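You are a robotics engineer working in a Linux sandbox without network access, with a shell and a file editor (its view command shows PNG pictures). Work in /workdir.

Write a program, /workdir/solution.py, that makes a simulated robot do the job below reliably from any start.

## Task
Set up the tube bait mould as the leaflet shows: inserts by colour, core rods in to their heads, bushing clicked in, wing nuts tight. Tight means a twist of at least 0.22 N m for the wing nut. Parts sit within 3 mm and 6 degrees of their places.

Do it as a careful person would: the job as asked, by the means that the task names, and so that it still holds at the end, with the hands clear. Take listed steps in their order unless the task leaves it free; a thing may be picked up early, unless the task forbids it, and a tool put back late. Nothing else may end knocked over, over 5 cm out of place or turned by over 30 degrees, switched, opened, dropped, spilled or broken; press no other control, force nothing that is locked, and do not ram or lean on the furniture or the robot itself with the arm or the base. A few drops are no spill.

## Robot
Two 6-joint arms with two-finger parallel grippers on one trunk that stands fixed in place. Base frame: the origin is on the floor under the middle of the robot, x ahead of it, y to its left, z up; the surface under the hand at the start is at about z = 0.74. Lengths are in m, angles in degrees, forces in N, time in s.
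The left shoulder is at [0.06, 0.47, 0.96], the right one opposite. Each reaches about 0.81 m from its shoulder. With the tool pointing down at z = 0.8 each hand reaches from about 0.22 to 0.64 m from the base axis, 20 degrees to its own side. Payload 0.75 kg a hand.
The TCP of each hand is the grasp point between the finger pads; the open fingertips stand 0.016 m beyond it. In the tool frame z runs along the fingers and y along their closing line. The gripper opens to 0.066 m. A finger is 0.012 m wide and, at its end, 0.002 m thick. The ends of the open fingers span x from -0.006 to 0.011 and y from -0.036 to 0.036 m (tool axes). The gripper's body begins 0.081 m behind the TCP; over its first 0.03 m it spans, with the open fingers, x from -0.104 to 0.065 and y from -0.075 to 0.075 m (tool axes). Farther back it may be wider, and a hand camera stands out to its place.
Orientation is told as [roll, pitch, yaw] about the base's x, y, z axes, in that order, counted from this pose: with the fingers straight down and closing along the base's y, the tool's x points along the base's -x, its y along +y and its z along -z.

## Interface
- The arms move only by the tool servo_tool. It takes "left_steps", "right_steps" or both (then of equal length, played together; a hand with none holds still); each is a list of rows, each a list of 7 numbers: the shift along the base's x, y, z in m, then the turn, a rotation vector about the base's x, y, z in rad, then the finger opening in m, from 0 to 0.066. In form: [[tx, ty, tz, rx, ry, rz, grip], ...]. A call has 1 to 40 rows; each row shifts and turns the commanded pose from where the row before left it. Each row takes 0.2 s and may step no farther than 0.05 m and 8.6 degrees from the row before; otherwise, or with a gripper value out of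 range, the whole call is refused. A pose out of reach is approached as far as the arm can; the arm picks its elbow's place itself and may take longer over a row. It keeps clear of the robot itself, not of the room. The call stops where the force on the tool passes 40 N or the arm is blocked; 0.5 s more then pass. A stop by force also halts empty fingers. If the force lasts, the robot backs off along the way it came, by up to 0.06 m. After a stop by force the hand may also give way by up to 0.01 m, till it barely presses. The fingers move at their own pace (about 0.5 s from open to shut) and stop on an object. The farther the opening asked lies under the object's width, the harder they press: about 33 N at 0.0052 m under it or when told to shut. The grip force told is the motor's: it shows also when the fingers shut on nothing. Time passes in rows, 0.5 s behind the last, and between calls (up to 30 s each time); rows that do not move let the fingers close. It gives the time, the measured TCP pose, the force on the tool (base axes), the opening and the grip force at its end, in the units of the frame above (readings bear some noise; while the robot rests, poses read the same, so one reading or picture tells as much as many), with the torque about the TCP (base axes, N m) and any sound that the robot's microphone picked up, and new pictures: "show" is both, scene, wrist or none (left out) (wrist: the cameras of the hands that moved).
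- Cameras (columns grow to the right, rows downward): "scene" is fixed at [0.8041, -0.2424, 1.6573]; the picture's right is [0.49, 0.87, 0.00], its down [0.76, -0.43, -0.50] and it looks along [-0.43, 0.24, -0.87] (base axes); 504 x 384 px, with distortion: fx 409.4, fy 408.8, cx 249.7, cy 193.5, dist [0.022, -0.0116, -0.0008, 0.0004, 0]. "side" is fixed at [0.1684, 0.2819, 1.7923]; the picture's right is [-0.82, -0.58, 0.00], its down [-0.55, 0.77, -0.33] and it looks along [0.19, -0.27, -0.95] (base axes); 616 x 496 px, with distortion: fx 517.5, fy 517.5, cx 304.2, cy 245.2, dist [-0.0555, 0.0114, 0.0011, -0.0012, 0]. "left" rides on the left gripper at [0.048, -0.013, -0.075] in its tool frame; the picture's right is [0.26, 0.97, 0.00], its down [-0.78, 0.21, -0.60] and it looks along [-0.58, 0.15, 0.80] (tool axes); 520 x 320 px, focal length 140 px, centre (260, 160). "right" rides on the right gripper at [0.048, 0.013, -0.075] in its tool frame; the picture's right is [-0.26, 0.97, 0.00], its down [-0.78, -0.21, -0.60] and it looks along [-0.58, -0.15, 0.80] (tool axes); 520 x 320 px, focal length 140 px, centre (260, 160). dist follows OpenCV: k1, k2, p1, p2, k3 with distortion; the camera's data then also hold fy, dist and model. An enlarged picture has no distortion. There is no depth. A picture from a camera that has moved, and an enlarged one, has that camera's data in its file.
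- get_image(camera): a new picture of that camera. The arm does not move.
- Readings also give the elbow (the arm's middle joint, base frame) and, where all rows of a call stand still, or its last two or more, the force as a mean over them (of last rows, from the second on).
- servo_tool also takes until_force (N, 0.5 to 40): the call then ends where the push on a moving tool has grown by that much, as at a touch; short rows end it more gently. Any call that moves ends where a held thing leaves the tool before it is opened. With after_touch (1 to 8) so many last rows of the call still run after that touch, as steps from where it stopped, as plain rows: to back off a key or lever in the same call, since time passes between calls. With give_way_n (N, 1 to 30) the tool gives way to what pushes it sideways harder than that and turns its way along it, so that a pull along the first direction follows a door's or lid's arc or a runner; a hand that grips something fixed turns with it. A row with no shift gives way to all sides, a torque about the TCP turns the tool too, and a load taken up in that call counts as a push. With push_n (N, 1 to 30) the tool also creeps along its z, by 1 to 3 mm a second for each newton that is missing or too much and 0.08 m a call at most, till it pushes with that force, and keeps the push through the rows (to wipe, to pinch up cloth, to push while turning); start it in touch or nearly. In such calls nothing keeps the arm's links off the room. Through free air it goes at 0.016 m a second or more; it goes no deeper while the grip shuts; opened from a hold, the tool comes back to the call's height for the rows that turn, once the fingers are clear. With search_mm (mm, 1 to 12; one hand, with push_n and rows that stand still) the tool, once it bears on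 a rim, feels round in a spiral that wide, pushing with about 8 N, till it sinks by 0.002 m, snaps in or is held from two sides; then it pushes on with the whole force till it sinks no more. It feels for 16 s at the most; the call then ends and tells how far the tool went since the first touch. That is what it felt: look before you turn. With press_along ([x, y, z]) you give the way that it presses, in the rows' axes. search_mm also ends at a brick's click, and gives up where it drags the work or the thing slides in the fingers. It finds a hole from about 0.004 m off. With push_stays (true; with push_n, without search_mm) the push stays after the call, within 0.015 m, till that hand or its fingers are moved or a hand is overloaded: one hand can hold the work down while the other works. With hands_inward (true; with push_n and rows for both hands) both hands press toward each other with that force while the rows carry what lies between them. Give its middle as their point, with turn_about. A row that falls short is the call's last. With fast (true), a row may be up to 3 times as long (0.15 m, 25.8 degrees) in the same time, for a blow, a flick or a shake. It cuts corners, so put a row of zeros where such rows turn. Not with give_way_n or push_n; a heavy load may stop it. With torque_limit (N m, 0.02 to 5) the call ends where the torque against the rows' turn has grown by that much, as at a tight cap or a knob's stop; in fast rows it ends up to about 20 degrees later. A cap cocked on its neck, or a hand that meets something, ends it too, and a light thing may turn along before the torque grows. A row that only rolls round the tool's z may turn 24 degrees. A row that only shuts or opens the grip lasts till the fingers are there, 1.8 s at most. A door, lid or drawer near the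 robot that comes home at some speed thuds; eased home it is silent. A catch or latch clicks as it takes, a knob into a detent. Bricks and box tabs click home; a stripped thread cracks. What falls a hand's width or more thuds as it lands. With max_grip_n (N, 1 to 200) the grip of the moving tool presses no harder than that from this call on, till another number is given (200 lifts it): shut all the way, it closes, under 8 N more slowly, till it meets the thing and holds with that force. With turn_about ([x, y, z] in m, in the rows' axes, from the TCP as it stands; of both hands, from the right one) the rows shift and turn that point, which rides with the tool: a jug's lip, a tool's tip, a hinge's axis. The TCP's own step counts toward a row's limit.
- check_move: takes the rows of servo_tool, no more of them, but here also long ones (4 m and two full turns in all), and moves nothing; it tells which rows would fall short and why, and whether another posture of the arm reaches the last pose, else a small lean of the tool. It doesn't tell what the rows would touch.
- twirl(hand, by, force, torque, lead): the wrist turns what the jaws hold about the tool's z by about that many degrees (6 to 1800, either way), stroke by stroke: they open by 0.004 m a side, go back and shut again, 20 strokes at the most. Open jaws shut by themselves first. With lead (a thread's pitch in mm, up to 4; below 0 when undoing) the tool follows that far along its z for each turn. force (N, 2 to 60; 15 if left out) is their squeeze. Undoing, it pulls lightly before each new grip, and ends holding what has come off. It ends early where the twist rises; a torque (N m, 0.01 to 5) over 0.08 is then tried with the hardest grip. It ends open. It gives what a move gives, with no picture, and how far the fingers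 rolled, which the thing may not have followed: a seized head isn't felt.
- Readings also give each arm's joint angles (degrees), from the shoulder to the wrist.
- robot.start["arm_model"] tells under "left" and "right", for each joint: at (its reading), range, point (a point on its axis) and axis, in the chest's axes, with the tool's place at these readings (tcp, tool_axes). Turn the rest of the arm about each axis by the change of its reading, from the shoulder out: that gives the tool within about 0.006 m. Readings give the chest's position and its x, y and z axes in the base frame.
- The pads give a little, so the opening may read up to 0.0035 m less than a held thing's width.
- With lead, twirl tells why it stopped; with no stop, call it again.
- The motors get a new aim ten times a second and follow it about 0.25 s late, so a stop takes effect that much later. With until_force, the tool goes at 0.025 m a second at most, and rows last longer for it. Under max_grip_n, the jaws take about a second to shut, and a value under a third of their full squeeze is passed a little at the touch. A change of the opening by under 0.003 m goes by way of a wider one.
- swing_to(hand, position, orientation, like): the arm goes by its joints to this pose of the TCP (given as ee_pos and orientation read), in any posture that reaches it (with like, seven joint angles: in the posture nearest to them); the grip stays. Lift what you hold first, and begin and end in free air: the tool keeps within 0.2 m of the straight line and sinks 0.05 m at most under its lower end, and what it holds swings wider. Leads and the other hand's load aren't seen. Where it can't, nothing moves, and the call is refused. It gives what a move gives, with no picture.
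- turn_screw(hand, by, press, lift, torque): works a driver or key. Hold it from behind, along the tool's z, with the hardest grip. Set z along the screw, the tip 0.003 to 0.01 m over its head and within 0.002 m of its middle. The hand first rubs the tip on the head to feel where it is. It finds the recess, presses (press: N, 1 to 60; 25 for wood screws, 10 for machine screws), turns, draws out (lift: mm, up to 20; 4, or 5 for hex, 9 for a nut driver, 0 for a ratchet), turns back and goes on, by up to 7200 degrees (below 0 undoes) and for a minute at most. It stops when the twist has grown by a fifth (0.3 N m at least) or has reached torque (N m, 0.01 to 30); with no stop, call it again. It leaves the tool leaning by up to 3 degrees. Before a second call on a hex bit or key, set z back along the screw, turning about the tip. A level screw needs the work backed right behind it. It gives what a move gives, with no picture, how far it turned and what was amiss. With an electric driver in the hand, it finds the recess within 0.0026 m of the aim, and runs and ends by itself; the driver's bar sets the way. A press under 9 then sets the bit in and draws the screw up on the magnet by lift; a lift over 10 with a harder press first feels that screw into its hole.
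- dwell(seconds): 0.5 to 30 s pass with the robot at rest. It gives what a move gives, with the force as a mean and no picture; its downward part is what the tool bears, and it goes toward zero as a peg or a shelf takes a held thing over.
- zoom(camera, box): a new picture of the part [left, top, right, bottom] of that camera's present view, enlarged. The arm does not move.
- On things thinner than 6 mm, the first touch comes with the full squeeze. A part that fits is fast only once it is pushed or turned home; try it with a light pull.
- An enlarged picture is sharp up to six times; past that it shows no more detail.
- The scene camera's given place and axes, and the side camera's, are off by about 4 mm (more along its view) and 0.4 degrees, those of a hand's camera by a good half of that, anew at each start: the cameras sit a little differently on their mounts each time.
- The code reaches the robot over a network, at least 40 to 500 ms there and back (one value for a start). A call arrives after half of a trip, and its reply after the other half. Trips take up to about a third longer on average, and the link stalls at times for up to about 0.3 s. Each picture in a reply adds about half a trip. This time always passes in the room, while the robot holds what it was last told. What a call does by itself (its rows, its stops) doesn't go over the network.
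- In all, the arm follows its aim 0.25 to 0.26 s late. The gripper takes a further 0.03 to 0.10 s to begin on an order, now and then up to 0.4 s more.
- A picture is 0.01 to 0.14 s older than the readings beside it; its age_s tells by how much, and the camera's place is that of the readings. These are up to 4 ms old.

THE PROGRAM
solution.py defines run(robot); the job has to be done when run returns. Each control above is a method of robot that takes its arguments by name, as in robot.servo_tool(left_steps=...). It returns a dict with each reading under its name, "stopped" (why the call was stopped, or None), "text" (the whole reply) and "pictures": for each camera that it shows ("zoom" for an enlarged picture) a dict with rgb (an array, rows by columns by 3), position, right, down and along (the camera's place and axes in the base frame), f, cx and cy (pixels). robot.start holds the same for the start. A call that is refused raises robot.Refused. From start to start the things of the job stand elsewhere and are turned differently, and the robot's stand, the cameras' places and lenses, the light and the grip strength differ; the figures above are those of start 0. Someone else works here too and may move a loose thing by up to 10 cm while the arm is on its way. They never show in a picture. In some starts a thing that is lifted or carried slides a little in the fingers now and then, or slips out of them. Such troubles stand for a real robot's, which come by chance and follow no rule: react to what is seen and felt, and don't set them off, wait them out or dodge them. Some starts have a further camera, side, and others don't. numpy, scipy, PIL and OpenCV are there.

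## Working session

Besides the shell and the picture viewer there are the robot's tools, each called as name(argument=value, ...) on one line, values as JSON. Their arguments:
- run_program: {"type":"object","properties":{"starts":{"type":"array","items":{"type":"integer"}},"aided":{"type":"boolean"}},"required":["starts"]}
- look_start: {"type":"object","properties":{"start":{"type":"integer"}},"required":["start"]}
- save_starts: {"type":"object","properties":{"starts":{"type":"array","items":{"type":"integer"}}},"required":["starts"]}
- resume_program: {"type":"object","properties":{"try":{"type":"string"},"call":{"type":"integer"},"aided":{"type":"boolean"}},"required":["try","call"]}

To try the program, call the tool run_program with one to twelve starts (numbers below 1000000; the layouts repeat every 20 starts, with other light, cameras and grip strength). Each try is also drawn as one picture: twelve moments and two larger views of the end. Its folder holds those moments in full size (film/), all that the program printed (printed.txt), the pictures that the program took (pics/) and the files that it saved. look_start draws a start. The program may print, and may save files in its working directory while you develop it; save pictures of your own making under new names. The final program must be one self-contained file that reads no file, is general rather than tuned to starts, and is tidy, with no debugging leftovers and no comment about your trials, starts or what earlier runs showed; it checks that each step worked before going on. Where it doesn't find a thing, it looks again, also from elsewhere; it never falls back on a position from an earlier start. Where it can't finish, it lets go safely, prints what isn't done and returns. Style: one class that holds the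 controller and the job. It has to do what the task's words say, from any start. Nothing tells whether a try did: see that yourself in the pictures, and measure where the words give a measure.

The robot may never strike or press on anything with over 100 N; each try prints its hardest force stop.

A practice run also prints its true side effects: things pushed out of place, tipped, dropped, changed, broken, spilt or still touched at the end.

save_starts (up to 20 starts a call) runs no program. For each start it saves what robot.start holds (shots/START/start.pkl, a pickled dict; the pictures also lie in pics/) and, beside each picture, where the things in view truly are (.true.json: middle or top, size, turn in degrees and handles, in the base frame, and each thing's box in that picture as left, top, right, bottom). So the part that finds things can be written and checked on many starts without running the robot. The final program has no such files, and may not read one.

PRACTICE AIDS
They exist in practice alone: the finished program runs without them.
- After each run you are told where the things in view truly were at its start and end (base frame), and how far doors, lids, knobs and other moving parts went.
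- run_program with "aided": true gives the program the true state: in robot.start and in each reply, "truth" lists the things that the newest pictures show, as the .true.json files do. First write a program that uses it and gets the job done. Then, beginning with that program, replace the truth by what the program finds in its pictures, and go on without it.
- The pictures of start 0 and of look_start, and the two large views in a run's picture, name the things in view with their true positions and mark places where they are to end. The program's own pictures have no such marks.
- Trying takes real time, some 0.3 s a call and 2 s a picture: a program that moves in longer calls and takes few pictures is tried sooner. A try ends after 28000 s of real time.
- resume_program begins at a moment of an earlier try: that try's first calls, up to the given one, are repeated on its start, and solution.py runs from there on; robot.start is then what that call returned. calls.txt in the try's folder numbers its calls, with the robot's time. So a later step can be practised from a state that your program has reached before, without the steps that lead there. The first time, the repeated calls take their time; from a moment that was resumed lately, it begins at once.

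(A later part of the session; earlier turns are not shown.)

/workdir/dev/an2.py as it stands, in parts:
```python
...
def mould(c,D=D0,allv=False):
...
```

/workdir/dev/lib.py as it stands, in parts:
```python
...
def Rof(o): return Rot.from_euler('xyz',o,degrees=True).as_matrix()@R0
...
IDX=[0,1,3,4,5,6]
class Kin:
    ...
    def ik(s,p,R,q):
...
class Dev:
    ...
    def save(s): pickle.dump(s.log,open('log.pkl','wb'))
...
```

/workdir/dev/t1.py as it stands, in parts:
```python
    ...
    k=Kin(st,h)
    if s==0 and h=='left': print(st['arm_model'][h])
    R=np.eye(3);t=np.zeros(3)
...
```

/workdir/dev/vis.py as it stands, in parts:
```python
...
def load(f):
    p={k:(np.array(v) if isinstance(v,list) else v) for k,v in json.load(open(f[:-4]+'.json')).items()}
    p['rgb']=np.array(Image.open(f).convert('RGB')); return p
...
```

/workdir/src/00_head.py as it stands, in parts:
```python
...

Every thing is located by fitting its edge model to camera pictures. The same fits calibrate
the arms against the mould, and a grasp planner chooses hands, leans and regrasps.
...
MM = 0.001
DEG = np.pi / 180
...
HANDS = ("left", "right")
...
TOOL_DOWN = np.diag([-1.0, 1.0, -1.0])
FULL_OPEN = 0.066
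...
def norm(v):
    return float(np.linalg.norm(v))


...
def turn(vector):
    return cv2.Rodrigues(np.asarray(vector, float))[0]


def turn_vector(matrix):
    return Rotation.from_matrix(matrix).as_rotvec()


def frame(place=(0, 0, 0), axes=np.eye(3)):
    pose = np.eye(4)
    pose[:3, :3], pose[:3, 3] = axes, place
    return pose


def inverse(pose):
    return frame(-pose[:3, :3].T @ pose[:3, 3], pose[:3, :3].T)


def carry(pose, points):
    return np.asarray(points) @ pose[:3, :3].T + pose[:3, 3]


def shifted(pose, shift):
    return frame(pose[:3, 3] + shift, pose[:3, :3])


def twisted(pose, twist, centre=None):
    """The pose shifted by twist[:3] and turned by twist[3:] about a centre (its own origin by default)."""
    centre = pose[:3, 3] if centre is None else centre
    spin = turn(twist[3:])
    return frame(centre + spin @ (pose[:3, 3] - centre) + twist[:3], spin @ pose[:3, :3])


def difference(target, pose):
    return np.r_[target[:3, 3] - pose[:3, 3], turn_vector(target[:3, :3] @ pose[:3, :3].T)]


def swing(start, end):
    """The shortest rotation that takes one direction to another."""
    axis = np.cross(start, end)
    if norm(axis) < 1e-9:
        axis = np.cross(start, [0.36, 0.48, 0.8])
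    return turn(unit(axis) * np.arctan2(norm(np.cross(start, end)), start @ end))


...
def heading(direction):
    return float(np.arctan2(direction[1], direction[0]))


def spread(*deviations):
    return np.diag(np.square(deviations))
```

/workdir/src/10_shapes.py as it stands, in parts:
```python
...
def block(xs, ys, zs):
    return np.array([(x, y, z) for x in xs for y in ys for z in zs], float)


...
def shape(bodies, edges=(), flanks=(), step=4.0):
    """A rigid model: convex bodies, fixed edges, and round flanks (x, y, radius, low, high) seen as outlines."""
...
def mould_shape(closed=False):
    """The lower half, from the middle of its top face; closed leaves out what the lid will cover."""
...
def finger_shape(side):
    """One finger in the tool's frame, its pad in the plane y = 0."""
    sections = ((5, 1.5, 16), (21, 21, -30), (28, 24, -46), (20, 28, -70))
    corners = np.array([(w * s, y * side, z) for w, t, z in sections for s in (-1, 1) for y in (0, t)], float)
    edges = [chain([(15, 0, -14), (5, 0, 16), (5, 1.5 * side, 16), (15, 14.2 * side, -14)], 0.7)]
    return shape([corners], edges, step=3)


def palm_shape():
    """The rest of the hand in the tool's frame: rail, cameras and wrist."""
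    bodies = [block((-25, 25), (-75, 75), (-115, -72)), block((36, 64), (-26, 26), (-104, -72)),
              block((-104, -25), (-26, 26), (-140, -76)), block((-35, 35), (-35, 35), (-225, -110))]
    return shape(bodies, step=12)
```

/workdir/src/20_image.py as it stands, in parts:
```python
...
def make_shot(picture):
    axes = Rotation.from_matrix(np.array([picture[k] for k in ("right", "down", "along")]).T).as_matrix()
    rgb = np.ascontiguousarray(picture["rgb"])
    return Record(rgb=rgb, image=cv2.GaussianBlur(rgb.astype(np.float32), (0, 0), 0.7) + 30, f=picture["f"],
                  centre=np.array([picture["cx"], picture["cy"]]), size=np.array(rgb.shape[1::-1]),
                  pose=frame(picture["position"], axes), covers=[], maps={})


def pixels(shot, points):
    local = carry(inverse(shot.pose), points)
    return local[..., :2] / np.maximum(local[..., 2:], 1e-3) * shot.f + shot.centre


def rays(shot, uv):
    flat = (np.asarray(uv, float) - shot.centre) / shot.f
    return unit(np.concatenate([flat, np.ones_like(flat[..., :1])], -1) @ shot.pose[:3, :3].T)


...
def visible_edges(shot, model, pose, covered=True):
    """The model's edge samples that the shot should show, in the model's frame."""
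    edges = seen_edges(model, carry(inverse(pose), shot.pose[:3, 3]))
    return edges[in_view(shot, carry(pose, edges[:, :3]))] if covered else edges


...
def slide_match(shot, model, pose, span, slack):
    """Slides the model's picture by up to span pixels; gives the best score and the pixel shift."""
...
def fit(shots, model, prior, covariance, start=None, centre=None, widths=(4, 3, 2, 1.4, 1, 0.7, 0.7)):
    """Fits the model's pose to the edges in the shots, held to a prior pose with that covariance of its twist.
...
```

View /workdir/v/a.png

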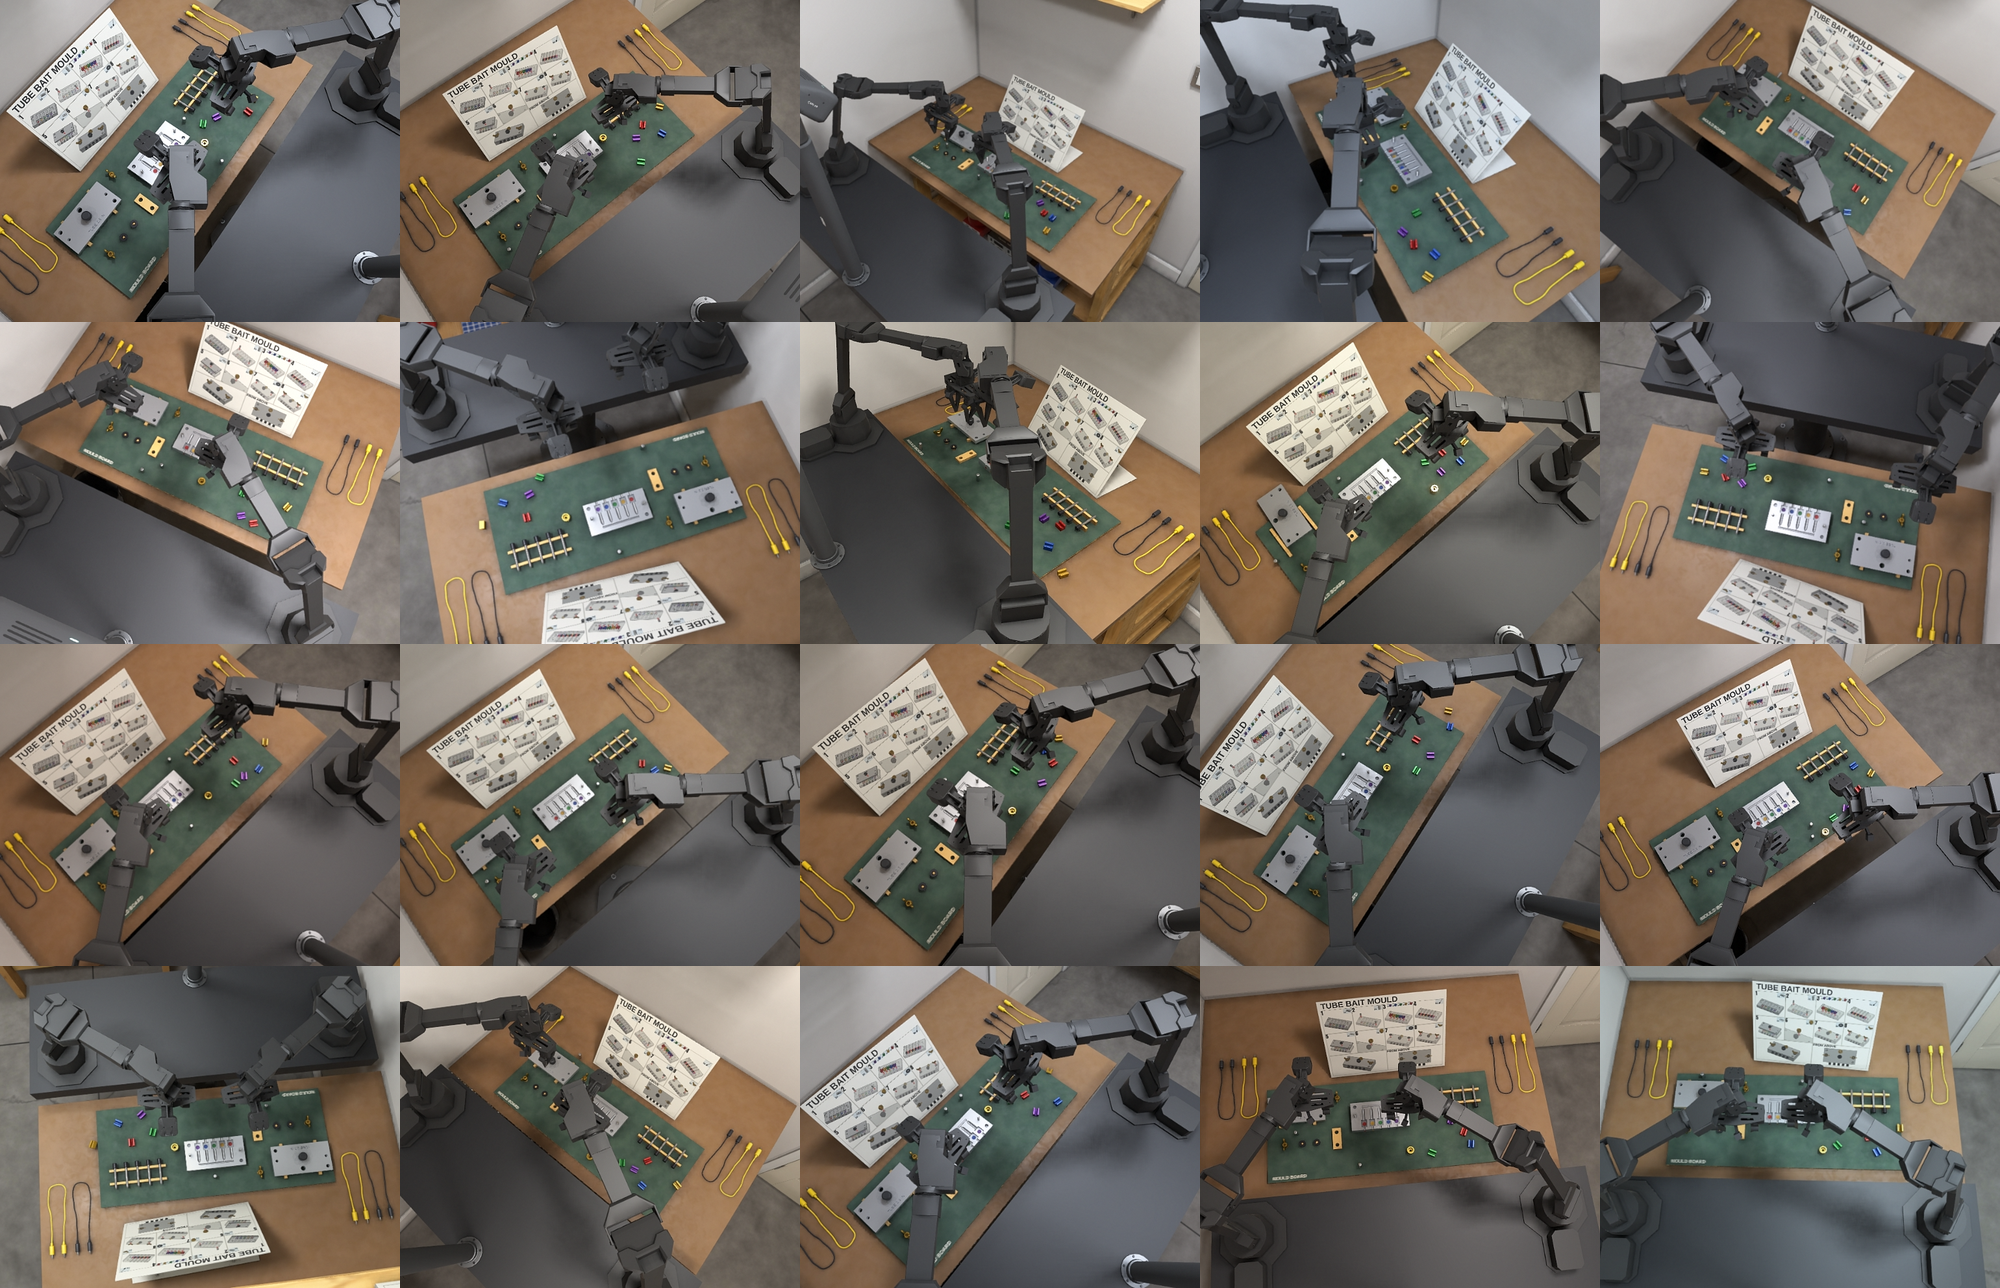

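```bash
cd /workdir/dev && cat > t2.py <<'E'
from lib import *
import sys
for s in (0,1):
  L=pickle.load(open(f'../runs/007_start{s}/log.pkl','rb')); k=Kin(L[0][2],'left'); h='left'
  print('start',s); qp=None
  for n,kw,r,c in L[1:]:
    t=kw.get('tag')
    if isinstance(t,tuple) and t[0]=='fine' and s==0:
        q0=np.radians(r[h+'_joint angles'])[IDX]
        q=k.ik(np.array(r[h+'_ee_pos']),Rof(r[h+'_orientation']),q0)[0]; qc=k.ik(*c[h],q0)[0]
        if qp is None: qp=q
        print('%3d'%t[1],np.degrees(q-qp).round(2),np.degrees(qc-q).round(2),np.array(r[h+'_force']).round(0), round(r['clock'],2))
print(r['text'])
E
python3 t2.py
```

```text
start 0
 10 [0. 0. 0. 0. 0. 0.] [ 0.13 -0.39  0.19 -0.02 -0.15  0.24] [ 1. -0.  3.] 7.8
 20 [0.31 0.68 1.37 1.   0.75 0.63] [ 0.32 -0.07 -0.18 -0.02  0.1   0.61] [ 1. -1.  3.] 8.9
 25 [0.7  1.11 2.31 1.54 0.98 1.61] [ 0.18 -0.   -0.61 -0.06  0.37  0.13] [ 0. -0.  2.] 10.0
 26 [0.74 1.4  2.38 1.59 1.29 1.71] [ 0.19 -0.19 -0.58 -0.01  0.16  0.12] [-2.  2.  1.] 11.1
 27 [0.91 1.48 2.48 1.6  1.18 1.88] [ 0.07 -0.17 -0.59  0.08  0.37  0.05] [ 0. -1.  3.] 12.1
 28 [0.92 1.86 2.46 1.54 1.68 1.94] [ 0.11 -0.45 -0.46  0.24 -0.02  0.09] [-3.  4.  2.] 13.2
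 29 [0.89 1.91 2.4  1.88 1.75 1.83] [ 0.19 -0.4  -0.3   0.    0.    0.3 ] [-1.  1.  2.] 14.3
 30 [0.94 1.94 2.62 2.01 1.53 1.89] [ 0.19 -0.33 -0.43 -0.03  0.32  0.34] [ 1. -0.  1.] 15.4
 31 [0.97 2.3  2.85 2.01 2.09 2.07] [ 0.21 -0.59 -0.56  0.07 -0.14  0.26] [-4.  5.  1.] 16.6
 32 [0.98 2.35 2.8  2.17 1.9  1.96] [ 0.26 -0.55 -0.4   0.01  0.15  0.48] [ 1. -1.  2.] 17.6
 33 [0.97 2.37 2.85 2.44 1.81 1.89] [ 0.31 -0.46 -0.36 -0.15  0.34  0.65] [ 1. -1.  2.] 18.7
 34 [1.16 2.38 3.1  2.4  2.34 2.2 ] [ 0.18 -0.37 -0.51 -0.02 -0.08  0.44] [-4.  5.  1.] 19.8
 35 [1.2  2.4  3.09 2.33 2.39 2.69] [ 0.19 -0.29 -0.4   0.15 -0.04  0.05] [-0.  2.  2.] 20.9
 36 [1.25 2.44 3.22 2.47 2.24 2.75] [ 0.18 -0.24 -0.43  0.11  0.21  0.08] [ 1. -1.  2.] 22.0
 37 [1.3  2.72 3.18 2.81 2.51 2.87] [ 0.18 -0.41 -0.28 -0.13  0.04  0.07] [-1.  2.  2.] 23.1
 38 [1.31 2.67 3.4  2.86 2.4  2.96] [ 0.22 -0.26 -0.41 -0.08  0.25  0.08] [-0.  1.  2.] 24.1
 39 [1.51 2.83 3.36 2.65 2.98 3.16] [ 0.07 -0.32 -0.26  0.23 -0.22 -0.03] [-2.  4.  3.] 25.3
 40 [1.47 2.8  3.42 2.8  2.89 2.93] [ 0.16 -0.19 -0.23  0.18 -0.04  0.31] [0. 1. 7.] 26.4
 41 [1.48 2.8  3.43 2.77 2.88 3.05] [ 0.21 -0.09 -0.13  0.31  0.07  0.28] [-3.  3.  8.] 27.5
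 39 [1.41 2.81 3.38 2.99 2.96 2.77] [ 0.17 -0.3  -0.29 -0.11 -0.2   0.37] [-5.  6.  5.] 28.6
 37 [1.48 2.81 3.44 2.43 2.66 3.33] [ 0.   -0.5  -0.55  0.26 -0.11 -0.39] [-0. -0.  2.] 29.6
 35 [1.51 2.84 3.38 2.32 2.67 3.12] [-0.13 -0.73 -0.68  0.16 -0.32 -0.38] [-6.  6.  2.] 30.7
 33 [1.51 2.89 3.05 2.28 2.66 2.92] [-0.23 -0.98 -0.55  0.01 -0.5  -0.38] [-4.  4.  0.] 31.8
 31 [1.42 2.85 3.09 1.96 2.23 2.95] [-0.24 -1.15 -0.8   0.12 -0.28 -0.61] [-3.  4. -1.] 32.9
 29 [1.29 2.89 2.38 1.85 2.23 2.41] [-0.2  -1.39 -0.29  0.03 -0.47 -0.28] [-4.  4. -2.] 34.0
 27 [1.11 2.87 2.35 1.71 2.04 2.29] [-0.13 -1.56 -0.46 -0.03 -0.48 -0.36] [-3.  3. -0.] 35.0
 25 [1.04 2.86 1.98 1.41 1.48 1.88] [-0.16 -1.75 -0.29  0.07 -0.13 -0.14] [ 4. -3. -2.] 36.1
 24 [0.96 2.87 1.94 1.32 1.57 1.86] [-0.13 -1.86 -0.34  0.06 -0.32 -0.23] [-1.  1. -2.] 37.2
 23 [0.78 2.82 1.92 1.4  1.42 1.51] [-0.   -1.91 -0.43 -0.12 -0.27  0.02] [ 1. -3. -3.] 38.5
 22 [0.77 2.78 1.94 1.38 1.35 1.4 ] [-0.04 -1.97 -0.55 -0.19 -0.3   0.03] [-1.  0. -3.] 39.5
 21 [0.75 2.77 1.95 1.28 0.84 1.36] [-0.07 -2.06 -0.65 -0.2   0.12 -0.03] [ 3. -3. -3.] 40.7
 20 [0.75 2.8  1.63 1.16 0.74 1.28] [-0.12 -2.19 -0.44 -0.18  0.12 -0.05] [ 6. -7. -3.] 41.8
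 19 [0.65 2.73 1.8  1.25 0.51 1.11] [-0.07 -2.22 -0.71 -0.37  0.25  0.03] [ 3. -3. -4.] 42.9
 18 [0.62 2.71 1.69 0.62 0.71 1.28] [-0.09 -2.3  -0.7   0.16 -0.06 -0.25] [ 0. -1. -5.] 44.0
 17 [0.52 2.69 1.61 0.7  0.82 1.04] [-0.04 -2.38 -0.72 -0.01 -0.27 -0.11] [ 2. -2. -4.] 45.0
 16 [0.42 2.57 1.55 0.71 0.43 0.95] [ 0.01 -2.36 -0.75 -0.13  0.02 -0.11] [ 3. -4. -4.] 46.1
 15 [0.34 2.48 1.55 0.64 0.43 1.  ] [ 0.04 -2.37 -0.85 -0.16 -0.08 -0.27] [ 0. -0. -4.] 47.2
 14 [0.21 2.42 1.31 0.85 0.44 0.13] [ 0.12 -2.41 -0.72 -0.46 -0.18  0.51] [ 1. -1. -5.] 48.3
 13 [0.22 2.08 1.27 0.7  0.07 0.21] [ 0.06 -2.17 -0.77 -0.42  0.08  0.32] [ 5. -4. -3.] 49.4
 12 [0.22 2.05 0.84 0.23 0.29 0.37] [ 0.01 -2.24 -0.44 -0.05 -0.24  0.07] [ 0.  0. -5.] 50.4
 11 [0.21 1.97 0.84 0.17 0.28 0.39] [-0.03 -2.26 -0.55 -0.09 -0.32 -0.05] [ 2. -2. -3.] 51.5
 10 [0.19 2.   0.4  0.16 0.47 0.34] [-0.06 -2.39 -0.21 -0.18 -0.62 -0.11] [ 0. -1. -4.] 52.6
  9 [ 0.2   1.57  0.52 -0.02 -0.28  0.29] [-0.11 -2.07 -0.43 -0.1   0.04 -0.16] [ 4. -3. -3.] 53.9
  8 [0.04 1.61 0.36 0.01 0.19 0.19] [-0.01 -2.2  -0.36 -0.23 -0.54 -0.15] [ 0. -0. -5.] 54.9
  7 [-0.05  1.57  0.34  0.21  0.18 -0.53] [ 0.03 -2.26 -0.45 -0.53 -0.62  0.46] [ 1. -2. -4.] 56.0
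start 1
clock: 391.1
left_ee_pos: [0.4909, 0.288, 0.9216]
left_orientation: [4.0, -38.2, -40.3]
left_force: [1.1, -0.9, -3.2]
left_ft_torque: [0.05, 0.07, -0.06]
left_width: 0.0658
left_grasp_force: 0.1
left_joint angles: [19.0, 7.9, 0.0, 116.8, 27.6, 20.0, -43.0]
left_elbow: [0.157, 0.4376, 1.2506]
right_ee_pos: [0.2991, -0.4184, 0.9547]
right_orientation: [-0.1, 0.6, 0.3]
right_force: [0.3, -0.5, 0.5]
right_ft_torque: [-0.02, -0.01, 0.05]
right_width: 0.0659
right_grasp_force: 0.0
right_joint angles: [12.1, -17.3, 0.0, 128.7, 0.0, 69.2, 11.8]
right_elbow: [0.0277, -0.477, 1.2638]
left joints allow a turn about the tool's z of: [130.0, -220.0]
chest position: [-0.0, -0.0, 0.96]
chest axes: [[1.0, 0.0, 0.0], [0.0, 1.0, 0.0], [0.0, 0.0, 1.0]]
```

```bash
cd /workdir && python3 - <<'E'
import re
s=open('src/00_head.py').read()
s=s.replace('''def frame(place=(0, 0, 0), axes=np.eye(3)):
    pose = np.eye(4)
    pose[:3, :3], pose[:3, 3] = axes, place
    return pose
''','''def frame(place=(0, 0, 0), axes=np.eye(3)):
    pose = np.zeros(np.broadcast_shapes(np.shape(place)[:-1], np.shape(axes)[:-2]) + (4, 4))
    pose[..., :3, :3], pose[..., :3, 3], pose[..., 3, 3] = axes, place, 1
    return pose
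''')
s=s.replace('''    return frame(-pose[:3, :3].T @ pose[:3, 3], pose[:3, :3].T)
''','''    return np.linalg.inv(pose)
''')
s=s.replace('''    return np.asarray(points) @ pose[:3, :3].T + pose[:3, 3]
''','''    return np.asarray(points) @ pose[:3, :3].T + pose[:3, 3]
''')
s=s.replace('''    return frame(pose[:3, 3] + shift, pose[:3, :3])
''','''    return frame(pose[..., :3, 3] + shift, pose[..., :3, :3])
''')
s=s.replace('''def turn_vector(matrix):''','''def about(axis, angles):
    """Rotation matrices about the x (0), y (1) or z (2) axis."""
    i, j = (axis + 1) % 3, (axis + 2) % 3
    matrices = np.zeros(np.shape(angles) + (3, 3))
    matrices[..., axis, axis] = 1
    matrices[..., i, i] = matrices[..., j, j] = np.cos(angles)
    matrices[..., j, i], matrices[..., i, j] = np.sin(angles), -np.sin(angles)
    return matrices


def turn_vector(matrix):''')
open('src/00_head.py','w').write(s)
E
cat > src/30_arm.py <<'E'
# ---------------------------------------------------------------- arms

JOINT_AXES = (2, 1, 1, 2, 1, 2)
JOINT_LOW = np.array([-110, -70, 32, -150, 13, -168]) * DEG
JOINT_HIGH = np.array([110, 66, 165, 150, 120, 168]) * DEG
DEAD_BAND = np.array([0.12, 0.82, 0.35, 0.15, 0.2, 0.15]) * DEG
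TREMOR = np.array([0.08, 0.14, 0.15, 0.17, 0.2, 0.2]) * DEG


def read_tool(reply, hand):
    axes = Rotation.from_euler("xyz", reply[f"{hand}_orientation"], degrees=True).as_matrix()
    return frame(reply[f"{hand}_ee_pos"], axes @ TOOL_DOWN)


def make_arm(start, hand):
    """An arm as a chain that stands upright when all its joints are at zero."""
    model = start["arm_model"][hand]
    points, axes = np.array(model["point"]), np.array(model["axis"])
    shoulder, elbow, wrist = points[[1, 3, 5]]
    upper = turn(-axes[0] * model["at"][0] * DEG) @ turn(-axes[1] * model["at"][1] * DEG) @ (elbow - shoulder)
    links = np.array([0 * Z, upper * (1, 0, 1), norm(wrist - elbow) * Z, 0 * Z, 0 * Z, norm(model["tcp"] - wrist) * Z])
    view = make_shot(start["pictures"][hand])
    arm = Record(name=hand, shoulder=shoulder + start["chest position"], links=links, view=view,
                 camera=inverse(read_tool(start, hand)) @ view.pose, grip=FULL_OPEN, width=FULL_OPEN, load=None,
                 slot=slice(15 * HANDS.index(hand), 15 * HANDS.index(hand) + 15), direction=np.zeros(6))
    arm.q = solve(arm, read_tool(start, hand))
    arm.aim = arm.q
    arm.lead = np.c_[np.zeros(6), DEAD_BAND, np.array([0, -2.0, -0.8, 0, 0, 0]) * DEG]
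    arm.lead_doubt = np.array([spread(DEG, 0.3 * band, DEG) for band in DEAD_BAND])
    return arm


def forward(arm, q):
    """The tool's pose, and each joint's place and axis, for one or many sets of joint angles."""
    axes, place, places, directions = np.eye(3), np.broadcast_to(arm.shoulder, q[..., :3].shape), [], []
    for k, axis in enumerate(JOINT_AXES):
        axes = axes @ about(axis, q[..., k])
        places.append(place)
        directions.append(axes[..., axis])
        place = place + axes @ arm.links[k]
    return frame(place, axes), np.stack(places, -2), np.stack(directions, -2)


def solve(arm, poses):
    """Joint angles with the elbow up; out of reach the elbow comes out straight."""
    x, y, z = np.moveaxis(poses[..., :3, 3] - arm.links[5, 2] * poses[..., :3, 2] - arm.shoulder, -1, 0)
    upper, fore, crank = norm(arm.links[1]), norm(arm.links[2]), np.arctan2(arm.links[1, 0], arm.links[1, 2])
    bend = np.arccos(np.clip((x * x + y * y + z * z - upper ** 2 - fore ** 2) / (2 * upper * fore), -1, 1))
    slope = np.arctan2(np.hypot(x, y), z) - np.arctan2(fore * np.sin(bend), upper + fore * np.cos(bend))
    waist = np.arctan2(y, x)
    rest = about(1, -slope - bend) @ about(2, -waist) @ poses[..., :3, :3]
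    return np.stack([waist, slope - crank, bend + crank, np.arctan2(rest[..., 1, 2], rest[..., 0, 2]),
                     np.arccos(np.clip(rest[..., 2, 2], -1, 1)), np.arctan2(rest[..., 2, 1], -rest[..., 2, 0])], -1)


def strain(q):
    """How awkward postures are: it grows near the joints' limits and is infinite past them."""
    room = np.minimum(q - JOINT_LOW, JOINT_HIGH - q) / (np.array([20, 10, 30, 70, 25, 25]) * DEG)
    return np.where((room < 0).any(-1), np.inf, (np.clip(1 - room, 0, 1) ** 2).sum(-1))


def lead_terms(arm, q, direction):
    """What the motors' aim must lead each joint by: a constant, its friction, and the weight that it carries."""
    tool, places, axes = forward(arm, q)
    weight = (tool[:3, 3] + places[5]) / 2
    return np.c_[np.ones(6), direction, np.cross(axes, weight - places) @ -Z]


def learn_lead(arm, moved):
    """A Kalman step for each joint that has just moved freely."""
    terms = lead_terms(arm, arm.q, arm.direction)
    arm.lead_doubt[:, 0, 0] += (0.3 * TREMOR) ** 2 + (0.004 * np.minimum(np.abs(moved), 1)) ** 2
    noise = np.where((moved * arm.direction > 0.1 * DEG) & (np.abs(arm.direction) == 1), TREMOR, 3 * DEAD_BAND)
    shared = np.einsum("jab,jb->ja", arm.lead_doubt, terms)
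    gain = shared / ((shared * terms).sum(1) + noise ** 2)[:, None]
    arm.lead += gain * (arm.aim - arm.q - (arm.lead * terms).sum(1))[:, None]
    arm.lead_doubt -= gain[:, :, None] * shared[:, None]


def tool_axes(yaw, lean=0.0):
    """Fingers down, turned by yaw, their tips leaning away from the hand's camera."""
    return about(2, yaw) @ TOOL_DOWN @ about(1, -np.asarray(lean))


def blend(start, end, step=0.012, turn_step=4 * DEG):
    """Poses along the straight way from one pose to another, slowing towards the end."""
    twist = difference(end, start)
    count = int(1.5 * max(norm(twist[:3]) / step, norm(twist[3:]) / turn_step)) + 1
    return np.array([twisted(start, twist * share) for share in np.sin(np.arange(1, count + 1) / count * np.pi / 2)])


E
cat > src/40_motion.py <<'E'
class MouldSetter:
    """The controller of both arms, and the job."""

    def __init__(self, robot):
        self.robot, self.reply = robot, robot.start
        self.arms = [make_arm(robot.start, hand) for hand in HANDS]
        self.errors = np.zeros(34)
        arm_doubt = [DEG, DEG, DEG, 3 * DEG, 3 * DEG, 3 * DEG, *[2.5 * MM] * 3, *[0.25 * DEG] * 3, *[3 * MM] * 3]
        self.doubt = spread(*arm_doubt, *arm_doubt, 10 * MM, 10 * MM, 3 * MM, 2 * DEG)
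        self.finger_shapes, self.palm = [finger_shape(side) for side in (-1, 1)], palm_shape()
        self.mould, self.things = None, []

    # ------------------------------------------------------------ where the hands truly are

    def tool(self, arm, q=None):
        errors = self.errors[arm.slot]
        return shifted(forward(arm, (arm.q if q is None else q) + errors[:6])[0], errors[12:])

    def joints(self, arm, poses):
        errors = self.errors[arm.slot]
        return solve(arm, shifted(poses, -errors[12:])) - errors[:6]

    def mount(self, arm):
        return twisted(arm.camera, self.errors[arm.slot][6:12])

    def hand_parts(self, width):
        fingers = [(model, frame(side * width / 2 * Y)) for side, model in zip((-1, 1), self.finger_shapes)]
        return fingers + [(self.palm, frame())]

    # ------------------------------------------------------------ moving

    def take(self, reply):
        self.reply = reply
        for arm in self.arms:
            arm.q, arm.width = solve(arm, read_tool(reply, arm.name)), reply[f"{arm.name}_width"]
        return reply

    def drive(self, arm, path, free=True, **options):
        """Follows joint angles row by row, with the aim leading by friction and sag. Gives why it stopped."""
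        start = before = arm.q
        aims = [arm.aim]
        for q in path:
            arm.direction = np.clip(arm.direction + (q - before) / (0.04 * DEG), -1, 1)
            aims.append(q + (arm.lead * lead_terms(arm, q, arm.direction)).sum(1))
            before = q
        poses = forward(arm, np.array(aims))[0]
        rows = []
        for last, pose in zip(poses, poses[1:]):
            step = difference(pose, last)
            count = int(max(norm(step[:3]) / 0.049, norm(step[3:]) / (8.5 * DEG))) + 1
            rows += [[*map(float, step / count), float(arm.grip)]] * count
        arm.aim = aims[-1]
        for first in range(0, len(rows), 40):
            self.take(self.robot.servo_tool(**{f"{arm.name}_steps": rows[first:first + 40]}, **options))
            if self.reply["stopped"] or "out of reach" in self.reply["text"]:
                self.lose_aim(arm)
                return self.reply["stopped"] or "out of reach"
        if free:
            learn_lead(arm, arm.q - start)
        return None

    def lose_aim(self, arm):
        """After a stop the commanded pose starts anew from about where the arm is."""
        arm.direction = np.zeros(6)
        arm.aim = arm.q + (arm.lead * lead_terms(arm, arm.q, arm.direction)).sum(1)
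        arm.lead_doubt[:, 0, 0] += (2 * DEAD_BAND) ** 2

    def glide(self, arm, pose, step=0.012, **options):
        return self.drive(arm, self.joints(arm, blend(self.tool(arm), pose, step)), **options)

    def set_grip(self, arm, width):
        arm.grip = float(np.clip(width, 0, FULL_OPEN))
        self.take(self.robot.servo_tool(**{f"{arm.name}_steps": [[0.0] * 6 + [arm.grip]]}))

    def joint_way(self, arm, start, end):
        poses = self.tool(arm, start + np.linspace(0, 1, 11)[:, None] * (end - start))
        steps = np.abs([difference(b, a) for a, b in zip(poses, poses[1:])]).sum(0)
        count = int(1.5 * max(norm(steps[:3]) / 0.04, norm(steps[3:]) / (8 * DEG))) + 2
        return start + (1 - np.cos(np.arange(1, count + 1) / count * np.pi))[:, None] / 2 * (end - start)

    # ------------------------------------------------------------ looking

    def look(self, arm, points, margin=0.004):
        """An enlarged picture of these points from the hand's camera, with what hides its view."""
        arm.view.pose = self.tool(arm) @ self.mount(arm)
        size, rim = arm.view.size, margin * arm.view.f / norm(np.mean(points, 0) - arm.view.pose[:3, 3])
        uv = np.clip(pixels(arm.view, points), 0, size)
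        half = size / 2 * np.clip(((np.ptp(uv, axis=0) + 2 * rim) / size).max(), 1 / 6, 1)
        middle = np.clip((uv.min(0) + uv.max(0)) / 2, half, size - half)
        box = [int(round(v)) for v in (*(middle - half), *(middle + half))]
        shot = make_shot(self.robot.zoom(camera=arm.name, box=box)["pictures"]["zoom"])
        arm.q = solve(arm, shot.pose @ inverse(arm.camera))
        return self.pose_shot(arm, shot)

    def pose_shot(self, arm, shot):
        tool = self.tool(arm)
        shot.pose = tool @ self.mount(arm)
        shot.covers = [(model, tool @ pose, 1.5 * MM) for model, pose in self.hand_parts(arm.width)[:2]]
        return shot

    def calibrate(self, arm, shot, centre):
        """Fits the mould in a hand camera's shot and corrects the arm's errors by it (a Kalman step).

        Gives the mould's pose as this shot shows it, or None where it does not show it.
        """
        mould, (_, places, axes) = self.mould, forward(arm, arm.q + self.errors[arm.slot][:6])
        tool = self.tool(arm)[:3, :3].T
        effects = np.zeros((34, 6))
        effects[arm.slot] = -np.block([[np.cross(axes, centre - places), axes], [tool, 0 * tool],
                                       [np.cross(tool, centre - shot.pose[:3, 3]), tool], [np.eye(3), 0 * tool]])
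        effects[30:] = np.vstack([np.eye(6)[:3], np.r_[np.cross(Z, centre - mould.pose[:3, 3]), Z]])
        covariance = effects.T @ self.doubt @ effects
        covariance += 0.01 * np.diag(np.diag(covariance)) + spread(*[0.4 * MM] * 3, *[0.12 * DEG] * 3)
        found = match([shot], mould.shape, mould.pose, covariance, centre)
        stiffness = np.linalg.inv(covariance)
        if found.score < 0.4 or found.count < 60 or found.twist @ stiffness @ found.twist > 60:
            return None
        seen = inverse(shot.pose) @ found.pose
        gain = self.doubt @ effects @ stiffness
        change = gain @ found.twist
        self.errors += change
        self.doubt -= gain @ (covariance - np.linalg.inv(stiffness + found.information)) @ gain.T
        mould.pose = twisted(mould.pose, np.r_[change[30:33], 0, 0, change[33]])
        return self.pose_shot(arm, shot).pose @ seen

E
cat >> src/20_image.py <<'E'
def match(shots, model, prior, covariance, centre=None):
    """A fit that first slides the model's picture as far as the covariance allows, if that is far."""
    shot, middle = shots[0], carry(prior, model.middle) if centre is None else centre
    scale = shot.f / norm(middle - shot.pose[:3, 3])
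    span = 3 * scale * np.sqrt(covariance[0, 0] + covariance[1, 1])
    if span < 12:
        return fit(shots, model, prior, covariance, centre=centre)
    shift = slide_match(shot, model, prior, int(min(span, 120)), 3 if span < 60 else 5)[1]
    uv = pixels(shot, middle)
    start = frame(shot.pose[:3, 3], swing(rays(shot, uv), rays(shot, uv + shift))) @ shifted(prior, -shot.pose[:3, 3])
    start = shifted(prior, carry(start @ inverse(prior), middle) - middle)
    return fit(shots, model, prior, covariance, start, centre, (9, 7, 5, 4, 3, 2, 1.4, 1, 0.7, 0.7))


E
tail -c 200 src/20_image.py | cat -A | tail -4
cat > dev/core.py <<'E'
"""Loads the pieces of the program for development."""
import glob,pickle,sys,os,time,traceback
SRC=os.environ.get('SRC','/workdir/src')
_src=''.join(open(f).read() for f in sorted(glob.glob(SRC+'/*.py')))
open('/workdir/dev/_built.py','w').write(_src) if os.getcwd().startswith('/workdir/dev') else None
import linecache
linecache.cache['built']=(len(_src),None,_src.splitlines(True),'built')
exec(compile(_src,'built','exec'))
from PIL import Image
np.set_printoptions(precision=4,suppress=True,linewidth=200)
def overlay(shot,items,crop=None,k=2,size=None,dot=14):
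    im=cv2.resize(shot.rgb,None,fx=k,fy=k,interpolation=cv2.INTER_CUBIC)
    allp=[]
    for model,pose in items:
        e=visible_edges(shot,model,pose)
        if len(e)==0: continue
        uv=pixels(shot,carry(pose,e[:,:3])); allp.append(uv)
        for p in uv: cv2.circle(im,(int(p[0]*k*16-8),int(p[1]*k*16-8)),dot,(255,0,255),-1,cv2.LINE_AA,4)
    if crop and allp:
        uv=np.vstack(allp)*k; c=(uv.min(0)+uv.max(0))/2; r=np.ptp(uv,axis=0).max()*.6+8
        im=cv2.resize(cv2.getRectSubPix(im,(int(2*r),int(2*r)),tuple(map(float,c))),(crop,crop),interpolation=cv2.INTER_AREA)
    return im
def grid(ims,cols,f='/workdir/v/a.png'):
    h=max(i.shape[0] for i in ims);w=max(i.shape[1] for i in ims)
    W=np.zeros((h*((len(ims)+cols-1)//cols),w*cols,3),np.uint8)
    for k,i in enumerate(ims): W[k//cols*h:k//cols*h+i.shape[0],k%cols*w:k%cols*w+i.shape[1]]=i
    Image.fromarray(W).save(f)
def mm(v): return np.round(np.asarray(v)*1000,1)
def tw(t): return f'{mm(t[:3])}mm {np.round(t[3:]/DEG,2)}deg'
E
cat > dev/t3.py <<'E'
from core import *
class R: pass
for s,M in ((0,(.485,.05)),(1,None),(3,None)):
    L=pickle.load(open(f'../runs/006_start{s}/log.pkl','rb'))
    R.start=L[0][2]; J=MouldSetter(R)
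    import json
    tr=json.load(open(glob.glob(f'../shots/{s}/pics/*side.true.json')[0]))['things']+json.load(open(glob.glob(f'../shots/{s}/pics/*scene.true.json')[0]))['things']
    lid=[t for t in tr if 'lid' in t['name']][0]['centre']
    J.mould=Record(shape=mould_shape(),pose=frame([lid[0]-.05+.004,lid[1]-.29-.005,.776]))
    print('start',s,J.arms[0].links[[1,2,5]].ravel())
    for i,(n,kw,r,c) in enumerate(L):
        if 'left_ee_pos' in r: J.take(r)
        for cam,p in (r.get('pictures') or {}).items():
            h=kw.get('camera') if cam=='zoom' else cam
            if n=='start' or h not in HANDS: continue
            arm=J.arms[HANDS.index(h)]; shot=make_shot(p); arm.q=solve(arm,shot.pose@inverse(arm.camera)); J.pose_shot(arm,shot)
            before=J.mould.pose; cam0=shot.pose; t=time.time()
            seen=J.calibrate(arm,shot,J.mould.pose[:3,3])
            e=J.errors[arm.slot]; d=np.sqrt(np.diag(J.doubt))[arm.slot]
            if s==0 or seen is None or i>len(L)-3: print(h[0],int(shot.f),None if seen is None else tw(difference(cam0@inverse(shot.pose)@seen,before)),(e[:6]/DEG).round(1),mm(e[6:9]),mm(d[6:9]),round(time.time()-t,2))
    print(mm(J.mould.pose[:3,3]),heading(J.mould.pose[:3,0])/DEG,[mm(J.errors[a.slot][12:]) for a in J.arms])
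E
cd dev && python3 t3.py
```

```text
    start = shifted(prior, carry(start @ inverse(prior), middle) - middle)$
    return fit(shots, model, prior, covariance, start, centre, (9, 7, 5, 4, 3, 2, 1.4, 1, 0.7, 0.7))$
$
$
start 0 [0.0596 0.     0.3    0.     0.     0.3    0.     0.     0.1998]
l 238 None [0. 0. 0. 0. 0. 0.] [0. 0. 0.] [2.5 2.5 2.5] 0.16
l 238 [-15.1  16.2  -4.2]mm [-1.22  3.82  3.73]deg [-0.6  0.3 -0.1  3.5 -1.7  2. ] [-0.5  0.2  0.3] [2.5 2.4 2.4] 0.13
l 238 [1.  1.3 1.2]mm [ 0.1  -0.04 -0.03]deg [-0.8  0.4 -0.1  3.7 -1.9  1.4] [ 0.3 -0.   0.2] [2.1 2.4 2.4] 0.11
l 238 [ 0.1 -0.4 -0.6]mm [-0.3   0.01  0.04]deg [-0.7  0.3  0.2  3.6 -2.1  1.9] [0.4 0.5 0.2] [1.9 1.4 1.7] 0.1
l 238 [ 0.7 -0.9 -0.2]mm [-0.14  0.24 -0.09]deg [-0.7  0.5 -0.1  3.7 -1.9  1.6] [0.2 0.2 0.8] [1.5 1.  1.5] 0.04
l 238 [-0.  -0.5  0.1]mm [-0.04  0.22 -0.1 ]deg [-0.7  0.4  0.1  3.6 -2.   1.7] [0.4 0.6 0.9] [1.2 0.9 1.4] 0.04
l 237 [ 0.1  0.1 -0.4]mm [ 0.02 -0.    0.08]deg [-0.7  0.5  0.   3.7 -2.   1.7] [0.5 0.6 0.9] [1.2 0.9 1.4] 0.04
l 238 [-0.3  0.7 -0.5]mm [ 0.05  0.23 -0.03]deg [-0.7  0.4  0.1  3.7 -2.   1.7] [0.5 0.  1.4] [0.8 0.6 1.2] 0.04
l 238 [ 0.4  0.1 -0.4]mm [-0.05  0.03  0.03]deg [-0.7  0.4  0.1  3.7 -2.   1.7] [ 0.8 -0.1  1.3] [0.7 0.5 1.2] 0.04
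l 237 [-0.1 -0.3  0.3]mm [0.01 0.08 0.01]deg [-0.7  0.4  0.1  3.7 -2.   1.7] [ 0.6 -0.1  1.5] [0.6 0.5 1.2] 0.04
l 238 [ 0.3  0.1 -0.1]mm [ 0.02 -0.05  0.05]deg [-0.7  0.4  0.1  3.7 -2.   1.7] [ 0.8 -0.1  1.3] [0.6 0.4 1.1] 0.04
l 237 [0.9 0.1 0.3]mm [-0.06  0.12 -0.07]deg [-0.7  0.5 -0.1  3.7 -2.   1.7] [1.3 0.1 0.8] [0.4 0.4 1.1] 0.04
l 238 [ 0.1 -0.1 -0.1]mm [0.03 0.16 0.  ]deg [-0.7  0.5 -0.   3.7 -2.   1.7] [1.3 0.2 0.9] [0.3 0.3 1. ] 0.05
l 238 [ 0.2  0.3 -0.5]mm [0.26 0.04 0.01]deg [-0.7  0.4 -0.   3.7 -2.   1.7] [1.2 0.3 1. ] [0.3 0.3 0.9] 0.04
l 238 [-0.1 -0.5  0.1]mm [-0.02  0.12 -0.  ]deg [-0.7  0.4  0.   3.7 -2.   1.7] [1.1 0.3 1.2] [0.3 0.3 0.9] 0.05
l 238 [-0.2 -0.4  0.3]mm [-0.05  0.13  0.07]deg [-0.7  0.3  0.1  3.7 -2.   1.7] [1.1 0.2 1.4] [0.3 0.3 0.9] 0.05
l 238 [-0.1 -0.   0.4]mm [-0.07  0.1   0.06]deg [-0.7  0.3  0.1  3.7 -2.   1.7] [1.1 0.2 1.5] [0.2 0.3 0.8] 0.05
l 238 [0.2 0.1 0.2]mm [-0.    0.05  0.03]deg [-0.7  0.3  0.1  3.7 -2.   1.7] [1.1 0.2 1.5] [0.2 0.3 0.7] 0.05
l 238 [ 0.1  0.  -0.1]mm [0.02 0.09 0.01]deg [-0.7  0.3  0.1  3.7 -2.   1.7] [1.1 0.2 1.6] [0.2 0.3 0.7] 0.04
l 238 [ 0.4 -0.7  0.3]mm [-0.08  0.07 -0.07]deg [-0.7  0.3  0.   3.7 -2.   1.8] [1.1 0.3 1.2] [0.2 0.3 0.7] 0.04
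l 238 [0.5 0.1 0. ]mm [-0.02  0.03  0.02]deg [-0.7  0.3  0.   3.6 -2.   1.8] [1.1 0.4 1.2] [0.2 0.3 0.6] 0.04
l 238 [ 0.1  0.4 -0.3]mm [-0.   -0.05 -0.06]deg [-0.7  0.3  0.   3.6 -2.   1.8] [1.2 0.4 1.2] [0.2 0.3 0.6] 0.04
r 237 [-5.7 -6.5  0.9]mm [-0.17  0.95 -1.69]deg [ 0.1  0.3 -0.2  0.5 -0.5 -1.8] [ 0.3 -0.   0.4] [2.4 2.4 2.4] 0.15
r 238 [-0.3  1.2  1.5]mm [ 0.11 -0.24  0.15]deg [-0.2  0.3 -0.3  0.7 -0.1 -2. ] [-0.2 -0.2  1. ] [2.2 2.  2.2] 0.13
r 238 [ 0.3 -0.4 -0.2]mm [ 0.02 -0.01 -0.1 ]deg [-0.2  0.2 -0.2  0.7 -0.2 -2. ] [-0.7  0.1  0.9] [1.4 1.3 2.1] 0.04
r 238 [ 0.1 -0.9 -0. ]mm [-0.05 -0.03 -0.03]deg [-0.3  0.3 -0.4  0.8 -0.1 -2.3] [-1.1  0.3  1. ] [1.1 1.1 2. ] 0.05
r 238 [-0.9  0.7  0.3]mm [0.08 0.02 0.1 ]deg [-0.4  0.2 -0.5  1.   0.1 -2.5] [-1.4  0.4  1.4] [1.  1.  1.8] 0.05
r 238 [ 0.7 -0.2 -0.2]mm [-0.1   0.08 -0.02]deg [-0.4  0.1 -0.5  1.   0.1 -2.6] [-0.9  0.9  1.4] [0.7 0.7 1.8] 0.05
r 238 [-0.5 -0.1 -0.3]mm [ 0.06  0.02 -0.  ]deg [-0.5  0.  -0.3  0.9  0.1 -2.6] [-0.8  1.   1.8] [0.6 0.6 1.5] 0.04
r 237 [-0.2  0.1  0. ]mm [-0.03 -0.06  0.  ]deg [-0.5  0.  -0.3  0.9  0.1 -2.6] [-0.9  0.8  1.6] [0.6 0.5 1.4] 0.04
r 238 [ 0.1 -0.1 -0.2]mm [-0.03 -0.03  0.06]deg [-0.5  0.  -0.3  0.9  0.1 -2.6] [-0.9  0.8  1.5] [0.4 0.5 1.3] 0.04
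r 237 [ 0.6  0.2 -0.2]mm [ 0.01 -0.16 -0.2 ]deg [-0.5 -0.1 -0.2  1.   0.1 -2.7] [-0.8  0.6  1.7] [0.4 0.4 1.2] 0.05
r 238 [-0.1 -0.2 -0. ]mm [-0.04 -0.05  0.04]deg [-0.5 -0.1 -0.2  1.   0.  -2.7] [-0.8  0.6  1.9] [0.4 0.4 1.2] 0.05
r 238 [-0.   0.  -0.1]mm [-0.08  0.    0.08]deg [-0.5 -0.1 -0.2  1.   0.  -2.7] [-0.7  0.6  1.9] [0.3 0.4 1.1] 0.05
r 237 [-0.3  0.1  0.1]mm [-0.02 -0.04 -0.  ]deg [-0.5 -0.1 -0.2  1.   0.  -2.7] [-0.8  0.5  2. ] [0.3 0.4 1. ] 0.05
r 238 [-0.2 -0.2 -0.1]mm [-0.06  0.02  0.03]deg [-0.5 -0.1 -0.2  1.   0.  -2.7] [-0.8  0.6  2.2] [0.3 0.3 0.9] 0.06
r 238 [-0.  -0.6 -0.1]mm [-0.07 -0.05  0.  ]deg [-0.5 -0.  -0.3  1.   0.  -2.6] [-0.8  0.6  2.3] [0.2 0.3 0.9] 0.06
r 238 [-0.1  0.1 -0.1]mm [-0.04  0.03  0.02]deg [-0.5 -0.  -0.3  1.   0.  -2.7] [-0.8  0.6  2.3] [0.2 0.3 0.9] 0.05
r 238 [ 0.2 -0.1 -0. ]mm [-0.02  0.01  0.03]deg [-0.5 -0.1 -0.2  1.   0.  -2.7] [-0.8  0.5  2.5] [0.2 0.3 0.7] 0.05
r 238 [-0.1 -0.  -0. ]mm [-0.01 -0.   -0.01]deg [-0.5 -0.1 -0.2  1.   0.  -2.7] [-0.8  0.6  2.4] [0.2 0.3 0.7] 0.05
r 238 [-0.2 -0.1  0.2]mm [-0.02  0.02  0.02]deg [-0.5 -0.1 -0.3  1.   0.  -2.7] [-0.8  0.6  2.4] [0.2 0.3 0.7] 0.05
r 238 [-0.1  0.3  0.2]mm [-0.03 -0.16  0.06]deg [-0.5 -0.  -0.3  1.   0.  -2.7] [-0.9  0.6  2.4] [0.2 0.3 0.7] 0.05
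r 238 [-0.1  0.1 -0.1]mm [-0.03  0.    0.05]deg [-0.5 -0.  -0.3  1.   0.  -2.7] [-0.9  0.6  2.4] [0.2 0.3 0.7] 0.05
r 238 [-0.1 -0.2  0.1]mm [-0.01 -0.03  0.01]deg [-0.5 -0.  -0.3  1.   0.  -2.7] [-0.9  0.6  2.5] [0.2 0.3 0.6] 0.05
[487.8  50.8 776.6] -0.2765712312945863 [array([-0.6, -2.2,  0.6]), array([ 0.7,  1.7, -1.1])]
start 1 [ 0.0596 -0.      0.3     0.      0.      0.3     0.      0.      0.1997]
r 238 [-0.1 -0.   0. ]mm [-0.03  0.02  0.05]deg [ 0.3  0.  -0.2 -0.4 -1.4  4.1] [0.3 0.5 2.9] [0.2 0.3 0.6] 0.04
[438.8  -0.2 776.4] 0.10206227229320233 [array([ 0.3, -0.6, -0.4]), array([-0.3,  0.2,  0. ])]
start 3 [ 0.0595 -0.      0.3     0.      0.      0.3     0.      0.      0.1998]
r 238 [-0.5  0.2 -0. ]mm [-0.04 -0.02  0.06]deg [ 0.  -0.2 -0.2  1.4 -0.7  0.2] [-2.5 -0.7  1.5] [0.2 0.2 0.6] 0.04
[484.  102.2 777.1] 0.18869264501429361 [array([ 0.5,  0.5, -0.4]), array([-0. , -1.2, -0.7])]
```

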